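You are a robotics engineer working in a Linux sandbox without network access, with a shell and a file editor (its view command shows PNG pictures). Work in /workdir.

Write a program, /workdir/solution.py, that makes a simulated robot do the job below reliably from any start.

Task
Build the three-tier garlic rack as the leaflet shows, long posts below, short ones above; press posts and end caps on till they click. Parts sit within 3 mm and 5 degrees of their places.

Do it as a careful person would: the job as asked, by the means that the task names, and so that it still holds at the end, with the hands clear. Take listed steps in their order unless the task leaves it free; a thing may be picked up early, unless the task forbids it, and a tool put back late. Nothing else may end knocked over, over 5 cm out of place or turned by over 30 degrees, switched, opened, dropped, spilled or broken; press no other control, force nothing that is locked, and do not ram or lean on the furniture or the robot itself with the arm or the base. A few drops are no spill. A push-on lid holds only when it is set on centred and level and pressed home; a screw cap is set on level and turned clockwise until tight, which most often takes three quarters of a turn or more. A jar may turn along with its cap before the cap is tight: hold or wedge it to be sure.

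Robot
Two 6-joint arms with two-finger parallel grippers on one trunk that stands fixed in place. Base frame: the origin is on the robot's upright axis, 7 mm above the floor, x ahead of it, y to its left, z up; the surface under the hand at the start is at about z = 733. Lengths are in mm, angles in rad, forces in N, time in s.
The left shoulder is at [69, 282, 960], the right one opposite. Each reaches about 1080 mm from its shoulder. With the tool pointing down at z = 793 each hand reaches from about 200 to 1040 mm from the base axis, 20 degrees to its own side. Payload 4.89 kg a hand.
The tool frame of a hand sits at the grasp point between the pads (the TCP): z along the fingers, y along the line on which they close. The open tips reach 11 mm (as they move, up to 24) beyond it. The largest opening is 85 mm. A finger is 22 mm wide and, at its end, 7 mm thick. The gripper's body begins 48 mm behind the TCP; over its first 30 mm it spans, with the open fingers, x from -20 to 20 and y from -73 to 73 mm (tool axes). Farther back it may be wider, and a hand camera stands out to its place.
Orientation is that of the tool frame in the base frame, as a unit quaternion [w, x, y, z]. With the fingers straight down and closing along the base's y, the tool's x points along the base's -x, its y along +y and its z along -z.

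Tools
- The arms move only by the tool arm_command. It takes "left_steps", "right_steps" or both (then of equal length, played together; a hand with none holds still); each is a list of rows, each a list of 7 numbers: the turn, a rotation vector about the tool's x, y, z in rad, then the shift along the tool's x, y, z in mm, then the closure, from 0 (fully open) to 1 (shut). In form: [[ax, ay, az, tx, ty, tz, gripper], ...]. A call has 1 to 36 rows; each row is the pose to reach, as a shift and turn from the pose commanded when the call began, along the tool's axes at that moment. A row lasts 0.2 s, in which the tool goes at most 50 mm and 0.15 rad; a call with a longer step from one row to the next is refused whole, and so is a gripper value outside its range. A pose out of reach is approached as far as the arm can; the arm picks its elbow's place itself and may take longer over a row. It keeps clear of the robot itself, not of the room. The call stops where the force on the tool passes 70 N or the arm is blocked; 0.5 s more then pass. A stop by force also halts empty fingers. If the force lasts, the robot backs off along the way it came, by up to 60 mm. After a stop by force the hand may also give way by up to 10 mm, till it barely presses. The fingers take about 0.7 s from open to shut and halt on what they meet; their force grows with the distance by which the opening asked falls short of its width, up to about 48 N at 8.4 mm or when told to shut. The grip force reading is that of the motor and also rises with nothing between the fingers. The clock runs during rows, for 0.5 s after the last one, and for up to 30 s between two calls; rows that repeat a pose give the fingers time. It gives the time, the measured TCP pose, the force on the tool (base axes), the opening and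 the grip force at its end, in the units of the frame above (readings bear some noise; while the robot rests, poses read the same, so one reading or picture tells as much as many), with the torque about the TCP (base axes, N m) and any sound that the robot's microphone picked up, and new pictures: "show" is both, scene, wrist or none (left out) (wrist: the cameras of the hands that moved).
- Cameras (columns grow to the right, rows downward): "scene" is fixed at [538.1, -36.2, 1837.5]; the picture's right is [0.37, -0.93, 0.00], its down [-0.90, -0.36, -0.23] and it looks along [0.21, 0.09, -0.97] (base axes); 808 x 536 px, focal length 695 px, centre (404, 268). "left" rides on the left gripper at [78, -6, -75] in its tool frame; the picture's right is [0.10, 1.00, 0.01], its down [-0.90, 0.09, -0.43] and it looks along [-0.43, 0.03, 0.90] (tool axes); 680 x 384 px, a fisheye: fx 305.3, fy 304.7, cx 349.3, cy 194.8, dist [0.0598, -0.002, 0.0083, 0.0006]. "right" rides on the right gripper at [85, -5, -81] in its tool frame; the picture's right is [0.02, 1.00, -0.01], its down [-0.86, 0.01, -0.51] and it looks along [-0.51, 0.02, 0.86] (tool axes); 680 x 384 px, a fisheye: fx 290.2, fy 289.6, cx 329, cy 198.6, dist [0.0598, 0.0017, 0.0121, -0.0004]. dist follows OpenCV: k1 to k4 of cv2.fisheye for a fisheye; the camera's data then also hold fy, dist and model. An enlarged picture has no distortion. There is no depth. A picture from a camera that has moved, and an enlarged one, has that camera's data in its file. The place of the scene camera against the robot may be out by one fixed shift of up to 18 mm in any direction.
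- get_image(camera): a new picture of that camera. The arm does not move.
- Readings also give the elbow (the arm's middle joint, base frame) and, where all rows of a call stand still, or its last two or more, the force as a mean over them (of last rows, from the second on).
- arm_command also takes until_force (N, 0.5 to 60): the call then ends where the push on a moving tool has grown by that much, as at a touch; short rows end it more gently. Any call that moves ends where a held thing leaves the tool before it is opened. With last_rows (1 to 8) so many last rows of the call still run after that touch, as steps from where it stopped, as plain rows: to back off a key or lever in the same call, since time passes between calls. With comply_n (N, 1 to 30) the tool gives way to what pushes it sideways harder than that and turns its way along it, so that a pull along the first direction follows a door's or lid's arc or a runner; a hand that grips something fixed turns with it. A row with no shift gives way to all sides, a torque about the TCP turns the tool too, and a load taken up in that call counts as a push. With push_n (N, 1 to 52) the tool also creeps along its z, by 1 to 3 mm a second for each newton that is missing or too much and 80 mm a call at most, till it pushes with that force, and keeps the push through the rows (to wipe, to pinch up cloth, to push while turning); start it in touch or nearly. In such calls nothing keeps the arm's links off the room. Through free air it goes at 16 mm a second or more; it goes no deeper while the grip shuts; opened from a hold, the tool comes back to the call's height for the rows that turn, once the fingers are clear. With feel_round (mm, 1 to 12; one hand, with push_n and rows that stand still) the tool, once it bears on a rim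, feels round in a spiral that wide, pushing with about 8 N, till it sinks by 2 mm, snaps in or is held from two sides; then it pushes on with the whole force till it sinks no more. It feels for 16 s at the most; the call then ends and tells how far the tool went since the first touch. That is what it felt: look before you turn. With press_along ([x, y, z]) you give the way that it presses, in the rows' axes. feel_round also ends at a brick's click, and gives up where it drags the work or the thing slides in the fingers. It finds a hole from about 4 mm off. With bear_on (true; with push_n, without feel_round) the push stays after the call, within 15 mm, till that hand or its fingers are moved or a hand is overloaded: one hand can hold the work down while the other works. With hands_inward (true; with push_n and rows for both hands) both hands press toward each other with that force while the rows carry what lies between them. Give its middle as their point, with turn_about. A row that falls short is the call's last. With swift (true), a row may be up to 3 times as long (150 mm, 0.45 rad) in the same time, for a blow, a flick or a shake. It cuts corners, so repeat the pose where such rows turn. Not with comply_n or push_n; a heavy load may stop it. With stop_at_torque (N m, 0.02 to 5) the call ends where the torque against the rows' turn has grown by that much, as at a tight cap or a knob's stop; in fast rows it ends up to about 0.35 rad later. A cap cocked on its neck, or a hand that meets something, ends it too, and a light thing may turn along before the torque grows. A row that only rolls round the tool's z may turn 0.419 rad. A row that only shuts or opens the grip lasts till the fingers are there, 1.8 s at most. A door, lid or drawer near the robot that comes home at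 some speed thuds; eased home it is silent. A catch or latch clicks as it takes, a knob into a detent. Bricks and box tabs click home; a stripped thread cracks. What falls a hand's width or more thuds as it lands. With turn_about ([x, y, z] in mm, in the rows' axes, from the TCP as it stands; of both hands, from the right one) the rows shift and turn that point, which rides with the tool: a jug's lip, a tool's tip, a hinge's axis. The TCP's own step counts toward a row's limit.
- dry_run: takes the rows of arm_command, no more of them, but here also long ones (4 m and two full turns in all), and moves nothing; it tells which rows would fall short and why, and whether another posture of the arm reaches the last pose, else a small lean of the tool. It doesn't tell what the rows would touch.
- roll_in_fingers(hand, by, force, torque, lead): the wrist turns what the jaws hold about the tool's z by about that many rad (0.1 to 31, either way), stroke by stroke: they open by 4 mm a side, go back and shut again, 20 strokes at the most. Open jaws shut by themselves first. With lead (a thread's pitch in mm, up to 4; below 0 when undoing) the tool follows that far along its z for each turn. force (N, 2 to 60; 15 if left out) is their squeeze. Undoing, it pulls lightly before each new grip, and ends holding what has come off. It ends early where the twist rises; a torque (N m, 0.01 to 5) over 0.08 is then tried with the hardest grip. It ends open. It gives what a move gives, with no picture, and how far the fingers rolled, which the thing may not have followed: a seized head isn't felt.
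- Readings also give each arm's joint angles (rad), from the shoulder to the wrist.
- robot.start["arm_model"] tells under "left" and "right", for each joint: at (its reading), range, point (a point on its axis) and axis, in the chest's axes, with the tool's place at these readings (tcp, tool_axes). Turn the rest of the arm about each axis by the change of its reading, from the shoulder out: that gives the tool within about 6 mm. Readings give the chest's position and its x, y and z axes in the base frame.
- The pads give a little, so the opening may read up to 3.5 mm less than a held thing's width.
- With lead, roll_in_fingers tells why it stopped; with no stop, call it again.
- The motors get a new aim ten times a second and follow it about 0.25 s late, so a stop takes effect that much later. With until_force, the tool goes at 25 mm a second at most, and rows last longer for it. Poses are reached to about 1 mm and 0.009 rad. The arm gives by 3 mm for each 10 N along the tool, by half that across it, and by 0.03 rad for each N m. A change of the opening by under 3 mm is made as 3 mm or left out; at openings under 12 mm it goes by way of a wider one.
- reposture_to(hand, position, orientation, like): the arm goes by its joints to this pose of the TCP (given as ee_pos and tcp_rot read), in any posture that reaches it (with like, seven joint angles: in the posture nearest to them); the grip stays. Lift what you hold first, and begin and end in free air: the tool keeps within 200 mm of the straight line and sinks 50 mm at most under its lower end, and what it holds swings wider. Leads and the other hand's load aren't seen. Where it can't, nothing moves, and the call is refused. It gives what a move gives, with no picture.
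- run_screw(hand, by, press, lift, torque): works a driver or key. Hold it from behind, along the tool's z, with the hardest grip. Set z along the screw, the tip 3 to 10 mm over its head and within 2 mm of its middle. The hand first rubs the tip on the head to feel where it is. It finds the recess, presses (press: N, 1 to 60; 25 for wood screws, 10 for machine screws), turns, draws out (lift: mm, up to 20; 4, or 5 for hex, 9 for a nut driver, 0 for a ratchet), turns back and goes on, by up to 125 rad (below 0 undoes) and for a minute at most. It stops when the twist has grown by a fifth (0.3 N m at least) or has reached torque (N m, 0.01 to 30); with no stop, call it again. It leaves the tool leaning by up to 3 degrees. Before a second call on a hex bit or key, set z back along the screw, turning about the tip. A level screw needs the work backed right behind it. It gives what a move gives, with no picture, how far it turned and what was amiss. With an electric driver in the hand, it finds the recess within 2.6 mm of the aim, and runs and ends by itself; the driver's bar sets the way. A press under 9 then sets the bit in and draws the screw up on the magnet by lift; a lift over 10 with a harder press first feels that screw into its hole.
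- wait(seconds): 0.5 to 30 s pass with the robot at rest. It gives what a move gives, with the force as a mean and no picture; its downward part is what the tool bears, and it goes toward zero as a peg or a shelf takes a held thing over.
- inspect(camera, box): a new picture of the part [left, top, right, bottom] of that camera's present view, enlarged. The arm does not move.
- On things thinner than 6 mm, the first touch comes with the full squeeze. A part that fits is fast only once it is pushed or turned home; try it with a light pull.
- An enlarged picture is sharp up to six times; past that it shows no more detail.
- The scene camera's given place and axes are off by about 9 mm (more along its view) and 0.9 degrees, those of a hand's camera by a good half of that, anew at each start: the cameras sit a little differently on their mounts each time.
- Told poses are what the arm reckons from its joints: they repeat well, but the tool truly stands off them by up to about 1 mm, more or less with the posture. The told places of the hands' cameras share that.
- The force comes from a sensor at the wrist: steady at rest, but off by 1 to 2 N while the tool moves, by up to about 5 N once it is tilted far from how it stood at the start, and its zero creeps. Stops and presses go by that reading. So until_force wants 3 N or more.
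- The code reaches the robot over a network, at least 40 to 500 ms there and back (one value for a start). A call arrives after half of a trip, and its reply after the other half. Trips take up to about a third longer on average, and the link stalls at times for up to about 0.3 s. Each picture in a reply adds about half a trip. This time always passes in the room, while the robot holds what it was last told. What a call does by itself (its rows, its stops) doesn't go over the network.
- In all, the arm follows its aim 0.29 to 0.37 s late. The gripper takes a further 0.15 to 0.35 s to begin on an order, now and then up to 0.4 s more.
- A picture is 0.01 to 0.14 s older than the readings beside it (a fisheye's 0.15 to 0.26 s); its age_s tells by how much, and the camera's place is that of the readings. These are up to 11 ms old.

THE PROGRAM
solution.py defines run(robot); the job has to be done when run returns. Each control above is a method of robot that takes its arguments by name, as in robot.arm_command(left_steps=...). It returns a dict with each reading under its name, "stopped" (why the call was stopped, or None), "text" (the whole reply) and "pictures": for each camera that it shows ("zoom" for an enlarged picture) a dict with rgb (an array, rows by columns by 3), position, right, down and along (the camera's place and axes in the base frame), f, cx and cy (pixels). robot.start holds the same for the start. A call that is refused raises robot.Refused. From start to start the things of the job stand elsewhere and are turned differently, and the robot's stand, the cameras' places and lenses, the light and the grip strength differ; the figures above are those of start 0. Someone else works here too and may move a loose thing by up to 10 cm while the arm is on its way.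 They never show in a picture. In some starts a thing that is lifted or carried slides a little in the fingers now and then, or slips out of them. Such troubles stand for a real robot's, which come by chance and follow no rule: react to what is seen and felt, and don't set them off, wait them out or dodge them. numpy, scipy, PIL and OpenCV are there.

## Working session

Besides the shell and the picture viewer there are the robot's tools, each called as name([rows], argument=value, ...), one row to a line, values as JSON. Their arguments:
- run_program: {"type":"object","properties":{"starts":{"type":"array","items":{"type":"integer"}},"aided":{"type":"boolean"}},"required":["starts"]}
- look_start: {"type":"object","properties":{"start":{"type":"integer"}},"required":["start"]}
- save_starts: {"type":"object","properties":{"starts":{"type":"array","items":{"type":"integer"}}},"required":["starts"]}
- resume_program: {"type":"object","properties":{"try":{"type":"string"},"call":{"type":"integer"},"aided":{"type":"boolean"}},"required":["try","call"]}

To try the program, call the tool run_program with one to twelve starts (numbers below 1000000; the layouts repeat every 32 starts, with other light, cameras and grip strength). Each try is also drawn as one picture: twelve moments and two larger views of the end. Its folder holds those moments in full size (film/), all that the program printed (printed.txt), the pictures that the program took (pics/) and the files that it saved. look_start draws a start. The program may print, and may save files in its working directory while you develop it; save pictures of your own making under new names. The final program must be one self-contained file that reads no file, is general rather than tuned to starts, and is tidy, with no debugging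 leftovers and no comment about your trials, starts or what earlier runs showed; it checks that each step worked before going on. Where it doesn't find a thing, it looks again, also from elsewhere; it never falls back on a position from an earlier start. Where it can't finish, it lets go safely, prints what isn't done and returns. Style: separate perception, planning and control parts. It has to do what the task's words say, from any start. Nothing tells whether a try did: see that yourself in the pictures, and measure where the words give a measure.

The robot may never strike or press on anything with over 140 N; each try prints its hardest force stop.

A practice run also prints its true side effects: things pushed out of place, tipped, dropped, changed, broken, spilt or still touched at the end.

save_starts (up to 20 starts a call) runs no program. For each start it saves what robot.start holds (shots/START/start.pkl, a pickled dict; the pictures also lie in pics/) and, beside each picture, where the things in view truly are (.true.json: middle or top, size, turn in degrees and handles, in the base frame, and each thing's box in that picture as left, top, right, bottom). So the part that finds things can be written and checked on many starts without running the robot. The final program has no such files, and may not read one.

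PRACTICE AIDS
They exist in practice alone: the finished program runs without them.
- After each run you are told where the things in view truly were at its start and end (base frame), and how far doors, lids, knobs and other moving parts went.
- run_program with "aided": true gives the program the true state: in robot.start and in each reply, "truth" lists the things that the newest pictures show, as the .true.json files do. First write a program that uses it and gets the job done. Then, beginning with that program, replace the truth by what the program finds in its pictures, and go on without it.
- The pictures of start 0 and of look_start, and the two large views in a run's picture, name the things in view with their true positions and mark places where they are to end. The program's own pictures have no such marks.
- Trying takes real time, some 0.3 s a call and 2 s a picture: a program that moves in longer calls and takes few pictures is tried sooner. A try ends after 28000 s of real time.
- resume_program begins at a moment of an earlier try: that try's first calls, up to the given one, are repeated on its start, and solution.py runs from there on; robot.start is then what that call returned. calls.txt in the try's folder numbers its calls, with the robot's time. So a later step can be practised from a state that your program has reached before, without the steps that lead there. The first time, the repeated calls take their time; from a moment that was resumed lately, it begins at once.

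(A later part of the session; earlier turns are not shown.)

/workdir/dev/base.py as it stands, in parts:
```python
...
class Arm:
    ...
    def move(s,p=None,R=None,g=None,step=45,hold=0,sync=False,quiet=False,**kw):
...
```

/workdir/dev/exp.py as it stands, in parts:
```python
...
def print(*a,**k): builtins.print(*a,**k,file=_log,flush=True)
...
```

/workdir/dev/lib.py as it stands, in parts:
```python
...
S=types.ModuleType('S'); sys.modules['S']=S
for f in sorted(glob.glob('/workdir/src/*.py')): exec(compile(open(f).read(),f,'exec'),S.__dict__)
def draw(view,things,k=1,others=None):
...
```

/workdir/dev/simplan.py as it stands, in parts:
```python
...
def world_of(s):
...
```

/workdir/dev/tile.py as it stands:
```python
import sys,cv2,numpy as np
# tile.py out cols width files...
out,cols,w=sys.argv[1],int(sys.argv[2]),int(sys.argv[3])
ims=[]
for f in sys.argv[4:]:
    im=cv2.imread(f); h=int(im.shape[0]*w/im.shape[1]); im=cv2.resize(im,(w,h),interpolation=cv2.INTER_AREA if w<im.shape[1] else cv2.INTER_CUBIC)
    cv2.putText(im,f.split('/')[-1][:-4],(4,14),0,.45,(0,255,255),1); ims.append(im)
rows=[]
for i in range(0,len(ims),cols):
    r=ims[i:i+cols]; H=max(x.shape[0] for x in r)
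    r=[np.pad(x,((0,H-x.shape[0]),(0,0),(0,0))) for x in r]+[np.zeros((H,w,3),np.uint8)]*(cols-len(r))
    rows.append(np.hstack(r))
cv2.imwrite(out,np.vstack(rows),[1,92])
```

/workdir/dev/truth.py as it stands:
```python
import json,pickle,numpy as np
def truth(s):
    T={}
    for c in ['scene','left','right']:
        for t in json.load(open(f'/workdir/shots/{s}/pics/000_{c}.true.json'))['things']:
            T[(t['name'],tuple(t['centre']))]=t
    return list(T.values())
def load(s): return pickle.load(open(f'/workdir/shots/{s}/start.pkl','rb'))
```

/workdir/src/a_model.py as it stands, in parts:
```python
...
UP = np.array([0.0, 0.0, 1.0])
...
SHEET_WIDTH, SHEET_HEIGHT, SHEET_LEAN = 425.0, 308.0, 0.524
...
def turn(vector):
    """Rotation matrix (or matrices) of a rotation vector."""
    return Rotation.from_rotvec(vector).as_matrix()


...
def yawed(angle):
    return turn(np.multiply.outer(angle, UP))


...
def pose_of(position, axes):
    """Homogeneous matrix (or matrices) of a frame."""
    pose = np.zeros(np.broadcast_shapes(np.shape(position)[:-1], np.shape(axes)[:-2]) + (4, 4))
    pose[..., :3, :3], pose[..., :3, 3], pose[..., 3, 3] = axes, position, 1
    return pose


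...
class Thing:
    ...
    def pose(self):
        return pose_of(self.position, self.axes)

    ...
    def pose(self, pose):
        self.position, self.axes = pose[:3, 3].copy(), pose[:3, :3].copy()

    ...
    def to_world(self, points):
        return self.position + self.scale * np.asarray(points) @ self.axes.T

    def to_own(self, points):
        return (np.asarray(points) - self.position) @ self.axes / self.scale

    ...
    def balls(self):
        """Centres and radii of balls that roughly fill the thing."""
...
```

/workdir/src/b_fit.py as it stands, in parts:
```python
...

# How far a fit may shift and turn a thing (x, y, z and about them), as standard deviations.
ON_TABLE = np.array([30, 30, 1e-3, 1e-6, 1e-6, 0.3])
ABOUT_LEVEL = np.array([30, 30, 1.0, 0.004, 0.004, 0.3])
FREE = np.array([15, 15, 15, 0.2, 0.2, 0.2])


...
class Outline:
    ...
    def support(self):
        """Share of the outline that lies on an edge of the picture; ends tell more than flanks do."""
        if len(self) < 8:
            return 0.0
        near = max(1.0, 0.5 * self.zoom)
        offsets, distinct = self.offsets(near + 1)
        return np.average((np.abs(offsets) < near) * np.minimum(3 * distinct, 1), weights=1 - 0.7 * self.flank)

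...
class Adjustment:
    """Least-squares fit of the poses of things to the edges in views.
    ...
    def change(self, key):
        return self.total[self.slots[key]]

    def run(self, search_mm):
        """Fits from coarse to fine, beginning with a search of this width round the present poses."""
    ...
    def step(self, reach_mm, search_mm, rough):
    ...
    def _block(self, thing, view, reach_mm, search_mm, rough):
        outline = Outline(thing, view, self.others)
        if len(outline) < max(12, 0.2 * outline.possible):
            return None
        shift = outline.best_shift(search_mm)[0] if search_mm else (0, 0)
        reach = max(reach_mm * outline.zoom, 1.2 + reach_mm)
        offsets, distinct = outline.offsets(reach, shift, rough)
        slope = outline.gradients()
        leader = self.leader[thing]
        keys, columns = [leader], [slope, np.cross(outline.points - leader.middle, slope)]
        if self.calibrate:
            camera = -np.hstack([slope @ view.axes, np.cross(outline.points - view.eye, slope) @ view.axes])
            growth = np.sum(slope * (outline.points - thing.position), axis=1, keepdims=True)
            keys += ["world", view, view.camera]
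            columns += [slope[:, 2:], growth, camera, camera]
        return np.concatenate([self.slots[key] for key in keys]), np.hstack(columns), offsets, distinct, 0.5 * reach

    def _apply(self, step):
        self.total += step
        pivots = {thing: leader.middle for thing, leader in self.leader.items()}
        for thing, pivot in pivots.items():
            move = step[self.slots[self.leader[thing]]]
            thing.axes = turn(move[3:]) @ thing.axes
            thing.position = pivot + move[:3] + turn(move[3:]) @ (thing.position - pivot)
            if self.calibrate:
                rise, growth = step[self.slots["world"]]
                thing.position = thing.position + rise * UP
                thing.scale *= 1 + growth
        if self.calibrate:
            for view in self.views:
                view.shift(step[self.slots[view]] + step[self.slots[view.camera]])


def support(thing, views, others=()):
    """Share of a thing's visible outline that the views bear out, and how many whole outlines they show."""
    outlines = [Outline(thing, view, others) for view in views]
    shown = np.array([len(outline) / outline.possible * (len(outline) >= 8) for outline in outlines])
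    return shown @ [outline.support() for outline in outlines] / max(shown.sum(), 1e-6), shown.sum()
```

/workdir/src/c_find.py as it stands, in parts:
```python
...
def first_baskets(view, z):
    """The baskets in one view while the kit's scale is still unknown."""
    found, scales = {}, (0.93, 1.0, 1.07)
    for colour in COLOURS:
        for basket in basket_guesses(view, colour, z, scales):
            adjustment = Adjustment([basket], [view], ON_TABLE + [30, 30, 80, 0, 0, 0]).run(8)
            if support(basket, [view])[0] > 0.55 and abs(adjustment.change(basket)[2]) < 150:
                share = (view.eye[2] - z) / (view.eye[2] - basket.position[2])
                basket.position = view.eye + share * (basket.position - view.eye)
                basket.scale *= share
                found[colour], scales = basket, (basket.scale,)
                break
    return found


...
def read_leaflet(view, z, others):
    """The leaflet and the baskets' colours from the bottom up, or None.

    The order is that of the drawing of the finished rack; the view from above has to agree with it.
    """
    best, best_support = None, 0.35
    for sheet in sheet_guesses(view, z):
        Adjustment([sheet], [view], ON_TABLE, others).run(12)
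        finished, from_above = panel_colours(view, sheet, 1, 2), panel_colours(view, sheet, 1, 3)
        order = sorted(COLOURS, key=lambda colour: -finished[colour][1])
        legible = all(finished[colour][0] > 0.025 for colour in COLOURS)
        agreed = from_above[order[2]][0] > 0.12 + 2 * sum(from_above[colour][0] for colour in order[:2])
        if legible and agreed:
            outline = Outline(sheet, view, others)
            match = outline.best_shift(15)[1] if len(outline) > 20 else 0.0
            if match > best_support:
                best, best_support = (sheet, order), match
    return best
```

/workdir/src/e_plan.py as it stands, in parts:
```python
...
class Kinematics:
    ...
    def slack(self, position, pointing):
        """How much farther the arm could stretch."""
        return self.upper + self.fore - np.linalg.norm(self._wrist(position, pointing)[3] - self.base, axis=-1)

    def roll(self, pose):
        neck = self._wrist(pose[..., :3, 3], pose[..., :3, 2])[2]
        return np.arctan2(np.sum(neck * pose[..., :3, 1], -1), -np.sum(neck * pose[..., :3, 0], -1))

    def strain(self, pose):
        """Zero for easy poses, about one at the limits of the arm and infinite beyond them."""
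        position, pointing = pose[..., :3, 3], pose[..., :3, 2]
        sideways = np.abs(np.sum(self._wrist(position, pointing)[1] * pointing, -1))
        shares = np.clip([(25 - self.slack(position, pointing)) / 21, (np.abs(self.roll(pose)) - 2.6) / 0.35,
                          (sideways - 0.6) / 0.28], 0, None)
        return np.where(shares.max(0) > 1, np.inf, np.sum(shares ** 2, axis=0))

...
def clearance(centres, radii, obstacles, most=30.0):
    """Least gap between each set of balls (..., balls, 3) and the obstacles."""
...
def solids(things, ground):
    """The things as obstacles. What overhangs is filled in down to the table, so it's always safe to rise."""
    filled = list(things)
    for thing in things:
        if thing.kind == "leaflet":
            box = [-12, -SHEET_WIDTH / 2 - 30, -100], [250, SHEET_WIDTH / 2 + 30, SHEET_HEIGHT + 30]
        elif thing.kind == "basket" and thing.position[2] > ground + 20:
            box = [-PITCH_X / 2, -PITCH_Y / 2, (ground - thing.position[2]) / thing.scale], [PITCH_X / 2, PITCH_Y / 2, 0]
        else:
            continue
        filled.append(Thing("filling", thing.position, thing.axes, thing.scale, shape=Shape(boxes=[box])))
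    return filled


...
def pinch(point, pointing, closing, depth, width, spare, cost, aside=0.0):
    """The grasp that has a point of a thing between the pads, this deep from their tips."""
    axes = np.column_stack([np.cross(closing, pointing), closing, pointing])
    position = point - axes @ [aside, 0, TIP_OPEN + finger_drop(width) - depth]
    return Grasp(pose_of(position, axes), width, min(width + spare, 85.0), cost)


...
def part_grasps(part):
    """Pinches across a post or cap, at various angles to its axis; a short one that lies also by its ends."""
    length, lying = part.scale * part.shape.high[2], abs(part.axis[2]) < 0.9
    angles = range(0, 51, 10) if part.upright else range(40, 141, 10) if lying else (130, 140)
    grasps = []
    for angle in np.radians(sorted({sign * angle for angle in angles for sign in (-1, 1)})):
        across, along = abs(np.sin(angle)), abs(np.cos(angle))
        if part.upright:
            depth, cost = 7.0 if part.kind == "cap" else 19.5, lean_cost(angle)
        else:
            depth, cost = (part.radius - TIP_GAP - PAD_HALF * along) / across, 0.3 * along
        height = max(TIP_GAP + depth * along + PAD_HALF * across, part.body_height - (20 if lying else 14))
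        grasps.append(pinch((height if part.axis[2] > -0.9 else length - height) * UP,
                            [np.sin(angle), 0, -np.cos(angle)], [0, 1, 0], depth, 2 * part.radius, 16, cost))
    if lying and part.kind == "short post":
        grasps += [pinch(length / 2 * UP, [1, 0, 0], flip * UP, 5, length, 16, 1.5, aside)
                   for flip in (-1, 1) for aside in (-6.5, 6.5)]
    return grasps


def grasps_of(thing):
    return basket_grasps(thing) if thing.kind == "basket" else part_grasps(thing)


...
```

```bash
cd /workdir/dev && cat > t1.py <<'EOF'
from simplan import *
w,arms=world_of(1); print(w.leaflet.position,w.leaflet.axes[:,1]); 
for t in w.loose:
    if t.kind=='long post': print(t.position,S.clearance(*t.balls(),S.solids([w.leaflet],w.ground),200), w.leaflet.to_own(t.position))
w,arms=world_of(12)
for t in w.loose:
    if not t.upright:
        print(t.middle,t.axis,t.scale); G=S.grasps_of(t)[-4:]; arm=arms['right']
        for g in G:
            spins=np.radians(np.arange(-70,71,10)); poses=t.pose@S.pose_of([0,0,0],S.yawed(spins))@g.pose
            print(arm.slack(poses[:,:3,3],poses[:,:3,2]).round(),arm.roll(poses).round(1))
        # best reach in any direction
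        best=[]
        for az in range(-30,80,10):
            best.append(max((arm.slack(t.middle-11*p,p).round(1).item(),l) for l in range(30,70,5) for p in [np.array([np.cos(np.radians(az))*np.sin(np.radians(l)),np.sin(np.radians(az))*np.sin(np.radians(l)),-np.cos(np.radians(l))])])+(az,))
        print(best)
EOF
python t1.py; python tile.py t.jpg 2 808 ../shots/1/pics/000_scene.png ../shots/12/pics/000_scene.png ../shots/44/pics/000_scene.png ../shots/76/pics/000_scene.png; python -c "
from truth import *
for s in (12,44,76,108): print([(t['centre'],t['yaw'],t['tilt']) for t in truth(s) if t['tilt']>30])"
```

```text
[878.944 343.018 750.   ] [ 0.048  0.999 -0.   ]
[760. 161. 749.] 77.69998641672632 [ -94.775 -187.535  -55.924]
[ 843. -184.  749.] 200.0 [  -8.608 -528.137   -6.13 ]
[922.  94. 749.] -6.001709068171545 [  48.12  -246.655   26.653]
[ 733. -209.  749.] 200.0 [-102.696 -558.406  -60.501]
[ 851.    -159.     747.355] [0.793 0.609 0.   ] 0.9308510638297872
[106. 122. 129. 129. 125. 117. 106.  92.  75.  56.  35.  13. -11. -38. -67.] [-2.1 -2.  -2.  -2.  -2.  -2.  -2.  -2.1 -2.1 -2.2 -2.3 -2.4 -2.5 -2.6 -2.8]
[104. 121. 129. 130. 127. 120. 110.  96.  80.  61.  40.  18.  -7. -34. -64.] [-2.1 -2.  -2.  -2.  -2.  -2.  -2.  -2.1 -2.1 -2.2 -2.3 -2.4 -2.5 -2.6 -2.8]
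[104. 121. 129. 130. 127. 120. 110.  96.  80.  61.  40.  18.  -7. -34. -64.] [1.  1.1 1.2 1.2 1.2 1.2 1.1 1.1 1.  1.  0.9 0.8 0.7 0.5 0.4]
[106. 122. 129. 129. 125. 117. 106.  92.  75.  56.  35.  13. -11. -38. -67.] [1.  1.1 1.2 1.2 1.2 1.1 1.1 1.1 1.  0.9 0.9 0.8 0.7 0.5 0.4]
[(180.2, 45, -30), (199.7, 50, -20), (216.9, 50, -10), (230.7, 55, 0), (240.5, 55, 10), (244.7, 55, 20), (243.1, 55, 30), (236.4, 55, 40), (225.5, 55, 50), (211.0, 55, 60), (192.2, 55, 70)]
[1067.    -119.     747.355] [-0.131  0.991  0.   ] 0.9308510638297872
[  15.   23.   19.    5.  -19.  -51.  -90. -133. -179. -226. -273. -318. -360. -398. -432.] [-3.1 -3.1 -3.1 -3.1 -3.1 -3.1 -3.1 -3.1 -3.1 -3.1 -3.1 -3.1 -3.1 -3.1 -3.1]
[  16.   27.   26.   14.   -8.  -39.  -77. -120. -166. -214. -262. -308. -352. -392. -428.] [-3.1 -3.1 -3.1 -3.1 -3.1 -3.1 -3.1 -3.1 -3.1 -3.1 -3.1 -3.1 -3.1 -3.1 -3.1]
[  16.   27.   26.   14.   -8.  -39.  -77. -120. -166. -214. -262. -308. -352. -392. -428.] [0. 0. 0. 0. 0. 0. 0. 0. 0. 0. 0. 0. 0. 0. 0.]
[  15.   23.   19.    5.  -19.  -51.  -90. -133. -179. -226. -273. -318. -360. -398. -432.] [0. 0. 0. 0. 0. 0. 0. 0. 0. 0. 0. 0. 0. 0. 0.]
[(-31.9, 50, -30), (-12.9, 50, -20), (4.0, 55, -10), (17.2, 55, 0), (25.3, 55, 10), (27.7, 55, 20), (24.5, 55, 30), (16.3, 55, 40), (3.8, 55, 50), (-12.0, 55, 60), (-31.2, 55, 70)]
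[([851.0, -159.0, 747.0], 126.0, 90), ([1067.0, -119.0, 747.0], -171.0, 90)]
[([851.0, -159.0, 747.0], 126.0, 90), ([1067.0, -119.0, 747.0], -171.0, 90)]
[([851.0, -159.0, 747.0], 126.0, 90), ([1067.0, -119.0, 747.0], -171.0, 90)]
[([851.0, -159.0, 747.0], 126.0, 90), ([1067.0, -119.0, 747.0], -171.0, 90)]
```

View /workdir/dev/t.jpg

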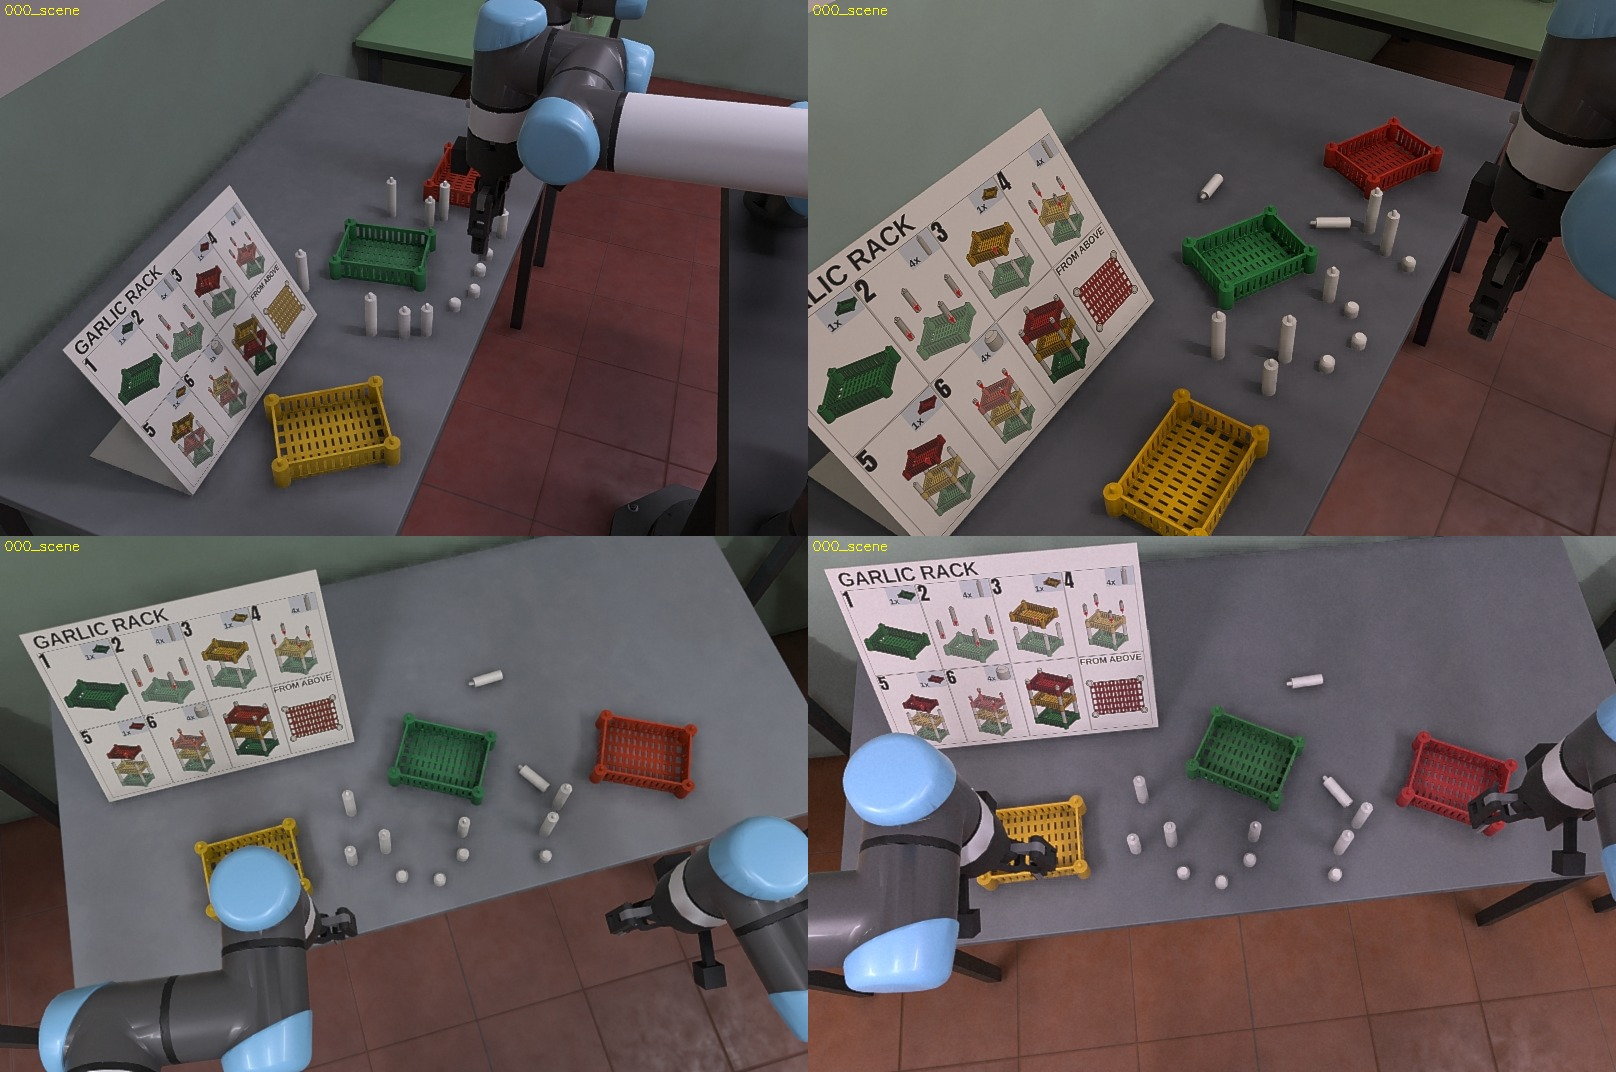

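```bash
cd /workdir && python - <<'EOF'
def sub(p,a,b):
    s=open(p).read(); assert s.count(a)==1,(p,a,s.count(a)); open(p,'w').write(s.replace(a,b))
p='src/b_fit.py'
sub(p,'''# How far a fit may shift and turn a thing (x, y, z and about them), as standard deviations.
ON_TABLE = np.array([30, 30, 1e-3, 1e-6, 1e-6, 0.3])
ABOUT_LEVEL = np.array([30, 30, 1.0, 0.004, 0.004, 0.3])
FREE = np.array([15, 15, 15, 0.2, 0.2, 0.2])
''','''# How far a fit may shift (x, y, z), turn (about them) and grow a thing, as standard deviations.
ON_TABLE = np.array([30, 30, 1e-3, 1e-6, 1e-6, 0.3, 1e-7])
ANY_SIZE = np.array([30, 30, 1e-3, 1e-6, 1e-6, 0.3, 0.1])
ABOUT_LEVEL = np.array([30, 30, 1.0, 0.004, 0.004, 0.3, 1e-7])
FREE = np.array([15, 15, 15, 0.2, 0.2, 0.2, 1e-7])
''')
sub(p,'''        keys, columns = [leader], [slope, np.cross(outline.points - leader.middle, slope)]
        if self.calibrate:
            camera = -np.hstack([slope @ view.axes, np.cross(outline.points - view.eye, slope) @ view.axes])
            growth = np.sum(slope * (outline.points - thing.position), axis=1, keepdims=True)
''','''        growth = np.sum(slope * (outline.points - thing.position), axis=1, keepdims=True)
        keys, columns = [leader], [slope, np.cross(outline.points - leader.middle, slope), growth]
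        if self.calibrate:
            camera = -np.hstack([slope @ view.axes, np.cross(outline.points - view.eye, slope) @ view.axes])
''')
sub(p,'''            thing.axes = turn(move[3:]) @ thing.axes
            thing.position = pivot + move[:3] + turn(move[3:]) @ (thing.position - pivot)
''','''            thing.axes = turn(move[3:6]) @ thing.axes
            thing.position = pivot + move[:3] + turn(move[3:6]) @ (thing.position - pivot)
            thing.scale *= 1 + move[6]
''')
p='src/c_find.py'
sub(p,'''            adjustment = Adjustment([basket], [view], ON_TABLE + [30, 30, 80, 0, 0, 0]).run(8)
            if support(basket, [view])[0] > 0.55 and abs(adjustment.change(basket)[2]) < 150:
                share = (view.eye[2] - z) / (view.eye[2] - basket.position[2])
                basket.position = view.eye + share * (basket.position - view.eye)
                basket.scale *= share
''','''            Adjustment([basket], [view], ANY_SIZE).run(8)
            if support(basket, [view])[0] > 0.55 and 0.8 < basket.scale < 1.25:
''')
sub(p,'''        Adjustment([sheet], [view], ON_TABLE, others).run(12)
''','''        Adjustment([sheet], [view], ON_TABLE, others).run(12)
        sizing = Adjustment([sheet], [view], ANY_SIZE, others)
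        for reach_mm in (25, 12, 6, 3):
            sizing.step(reach_mm, 0, False)
''')
p='src/e_plan.py'
sub(p,'''        grasps += [pinch(length / 2 * UP, [1, 0, 0], flip * UP, 5, length, 16, 1.5, aside)
                   for flip in (-1, 1) for aside in (-6.5, 6.5)]
''','''        grasps += [pinch(length / 2 * UP, turn([skew, 0, 0]) @ yawed(lean)[:, 0], flip * turn([skew, 0, 0]) @ UP,
                         4.5, length, 20, 2 + abs(skew), 6.5 * flip * np.sign(-lean))
                   for lean in np.radians([-50, -25, 0, 25, 50]) for skew in (-0.2, 0, 0.2) for flip in (-1, 1)]
''')
sub(p,'''- 2.6) / 0.35,''','''- 2.6) / 0.42,''')
sub(p,'''box = [-12, -SHEET_WIDTH / 2 - 30, -100], [250, SHEET_WIDTH / 2 + 30, SHEET_HEIGHT + 30]''','''box = [-6, -SHEET_WIDTH / 2 - 6, -100], [250, SHEET_WIDTH / 2 + 6, SHEET_HEIGHT + 15]''')
EOF
cat > dev/sub.py <<'EOF'
def sub(p,a,b):
    p='/workdir/src/'+p+'.py' if '/' not in p else p
    s=open(p).read(); assert s.count(a)==1,(p,a,s.count(a)); open(p,'w').write(s.replace(a,b))
EOF
cd dev; cat > t1.py <<'EOF'
from simplan import *
import os
for s in sorted(map(int,os.listdir('../shots')),key=lambda s:(s%32,s)):
    w,arms=world_of(s); L=w.leaflet
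    print(s,s%32,''.join(c[0] for c in w.order),'%.3f %.3f'%(L.scale,w.scale),L.to_world([0,-S.SHEET_WIDTH/2,0]).round(),round(np.degrees(np.arctan2(*L.axes[:2,1])),1),round(min(S.clearance(*t.balls(),S.solids([L],w.ground),200) for t in w.loose)),end=' | ' if s%2 else '\n')
EOF
python t1.py; python simplan.py 1 12
```

```text
Traceback (most recent call last):
  File "/workdir/dev/t1.py", line 4, in <module>
    w,arms=world_of(s); L=w.leaflet
           ~~~~~~~~^^^
  File "/workdir/dev/simplan.py", line 8, in world_of
    bb=[b.copy() for b in B]; a=S.Adjustment(bb,[v],np.full(6,1e-5),calibrate=True); a.spread[a.slots['world']]=1e-5; a.run(55).run(5)
                                                                                                                      ~~~~~^^^^
  File "/workdir/src/b_fit.py", line 212, in run
    self.step(3.0, search_mm, True)
    ~~~~~~~~~^^^^^^^^^^^^^^^^^^^^^^
  File "/workdir/src/b_fit.py", line 229, in step
    misfit = (offsets - jacobian @ step[slots]) / (tolerance * widen)
                        ~~~~~~~~~^~~~~~~~~~~~~
ValueError: matmul: Input operand 1 has a mismatch in its core dimension 0, with gufunc signature (n?,k),(k,m?)->(n?,m?) (size 20 is different from 21)
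Traceback (most recent call last):
  File "/workdir/dev/simplan.py", line 43, in <module>
    for s in map(int,sys.argv[1:]): sim(s)
                                    ~~~^^^
  File "/workdir/dev/simplan.py", line 22, in sim
    w,arms=world_of(s); P=S.Planner(arms,w); t0=time.time()
           ~~~~~~~~^^^
  File "/workdir/dev/simplan.py", line 8, in world_of
    bb=[b.copy() for b in B]; a=S.Adjustment(bb,[v],np.full(6,1e-5),calibrate=True); a.spread[a.slots['world']]=1e-5; a.run(55).run(5)
                                                                                                                      ~~~~~^^^^
  File "/workdir/src/b_fit.py", line 212, in run
    self.step(3.0, search_mm, True)
    ~~~~~~~~~^^^^^^^^^^^^^^^^^^^^^^
  File "/workdir/src/b_fit.py", line 229, in step
    misfit = (offsets - jacobian @ step[slots]) / (tolerance * widen)
                        ~~~~~~~~~^~~~~~~~~~~~~
ValueError: matmul: Input operand 1 has a mismatch in its core dimension 0, with gufunc signature (n?,k),(k,m?)->(n?,m?) (size 20 is different from 21)
```

```bash
cd /workdir/dev; sed -i 's/np.full(6,1e-5)/np.full(7,1e-5)/' simplan.py; python t1.py; python simplan.py 1 12
```

```text
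0 0 gyr 1.006 0.957 [984. 108. 733.] -12.5 76
1 1 gry 0.944 1.011 [868. 154. 750.] 3.0 23 | 33 1 gry 0.942 1.011 [870. 151. 750.] 2.8 24 | 2 2 gyr 0.926 1.064 [1121.   62.  731.] -21.3 105
34 2 gyr 0.918 1.064 [1117.   61.  731.] -20.9 102
3 3 gyr 0.992 1.064 [1031.  243.  736.] -7.8 31 | 35 3 gyr 0.998 1.064 [1031.  243.  736.] -7.5 32 | 4 4 gry 0.954 1.005 [1109.  158.  747.] -23.0 115
4004 4 gry 0.948 1.005 [1108.  157.  747.] -23.2 112
5 5 gyr 1.027 1.011 [1114.  116.  745.] -31.4 92 | 6 6 gry 1.031 1.069 [1033.  206.  731.] -5.6 85
7 7 gry 0.998 1.048 [1070.   29.  737.] 1.7 46 | 8 8 gry 0.931 1.053 [1044.  189.  736.] -20.4 55
9 9 gry 0.945 1.069 [1119. -189.  749.] -2.1 102 | 1001 9 gry 0.945 1.069 [1120. -189.  749.] -2.3 102 | 10 10 gry 1.001 0.936 [1168.   33.  731.] -18.3 119
11 11 gry 0.981 1.059 [1151. -134.  746.] -3.6 113 | 43 11 gry 0.980 1.059 [1150. -134.  746.] -3.8 111 | 12 12 gyr 1.067 0.931 [981. 148. 738.] -4.7 71
44 12 gyr 1.068 0.931 [982. 149. 738.] -5.4 72
76 12 gyr 1.068 0.931 [983. 148. 738.] -5.5 72
108 12 gyr 1.064 0.931 [989. 138. 738.] -5.8 65
13 13 gry 0.918 1.080 [1082.   82.  743.] 5.8 54 | 45 13 gry 0.918 1.080 [1081.   81.  743.] 6.3 55 | 5005 13 gry 0.925 1.080 [1082.   81.  743.] 5.9 54 | 14 14 gyr 0.937 1.005 [1183. -104.  734.] -8.0 135
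15 15 gyr 0.962 0.941 [1108.   22.  746.] -9.0 100 | 16 16 gry 1.008 1.000 [1152.  -76.  738.] -13.3 41
48 16 gry 1.011 1.000 [1152.  -76.  738.] -13.2 41
17 17 gry 1.012 1.011 [1075.  -83.  744.] -0.3 48 | 18 18 gyr 0.949 0.936 [1021.  -12.  738.] -10.5 65
50 18 gyr 0.948 0.936 [1021.  -12.  738.] -10.4 65
2002 18 gyr 0.953 0.936 [1024.  -12.  738.] -11.0 67
19 19 gry 0.951 1.000 [1146.  -87.  738.] -16.6 88 | 20 20 gyr 0.947 0.947 [1055.  218.  747.] -17.4 54
21 21 gyr 1.018 1.016 [1078. -108.  734.] -5.0 90 | 22 22 gry 1.015 0.957 [992. 134. 744.] -12.1 77
6006 22 gry 1.021 0.957 [994. 134. 744.] -12.2 79
23 23 gry 1.054 1.043 [1167.  -99.  738.] -11.2 65 | 24 24 gyr 0.923 1.027 [998. 203. 735.] -14.6 76
25 25 gry 0.989 1.053 [1106.  -89.  749.] -11.4 54 | 26 26 gry 1.035 1.064 [985. 243. 749.] -22.3 38
58 26 gry 1.035 1.064 [983. 243. 749.] -22.1 37
27 27 gyr 1.008 0.995 [1206.  127.  740.] -14.9 99 | 59 27 gyr 1.011 0.995 [1206.  125.  740.] -14.8 99 | 3003 27 gyr 1.009 0.995 [1206.  127.  740.] -14.8 100 | 28 28 gry 0.919 1.048 [1157.  -15.  733.] -9.4 118
29 29 gyr 0.926 1.011 [940. 167. 735.] 12.7 70 | 61 29 gyr 0.923 1.011 [940. 166. 735.] 12.4 71 | 30 30 gyr 1.027 0.947 [1131.   28.  735.] -9.7 82
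62 30 gyr 1.034 0.947 [1132.   27.  735.] -9.4 84
31 31 gry 0.944 1.021 [1002.   71.  743.] 0.7 45 | 1 site [805. -31.]->[805. -31.] lR10/0.0 lR0/0.0 lR0/0.0 lL20/0.1 rR0/0.0 sR20/0.1 sR20/0.1 sR0/0.0 sL0/0.0 yL10/0.0 cL20/0.2 cL10/0.1 cR20/0.2 cR10/0.1 n=14 t=0+4
12 site [911.  -4.]->[911.  -4.] lL30/0.4 lL10/0.0 lR20/0.1 lR0/0.0 yL20/0.3 sL10/0.0 sR90/2.2 sR10/0.0 *sR35/4.0 sL50/0.3 rR20/0.1 cL40/0.9 cL20/0.2 cR20/0.2 cR10/0.1 n=15 t=1+4
```

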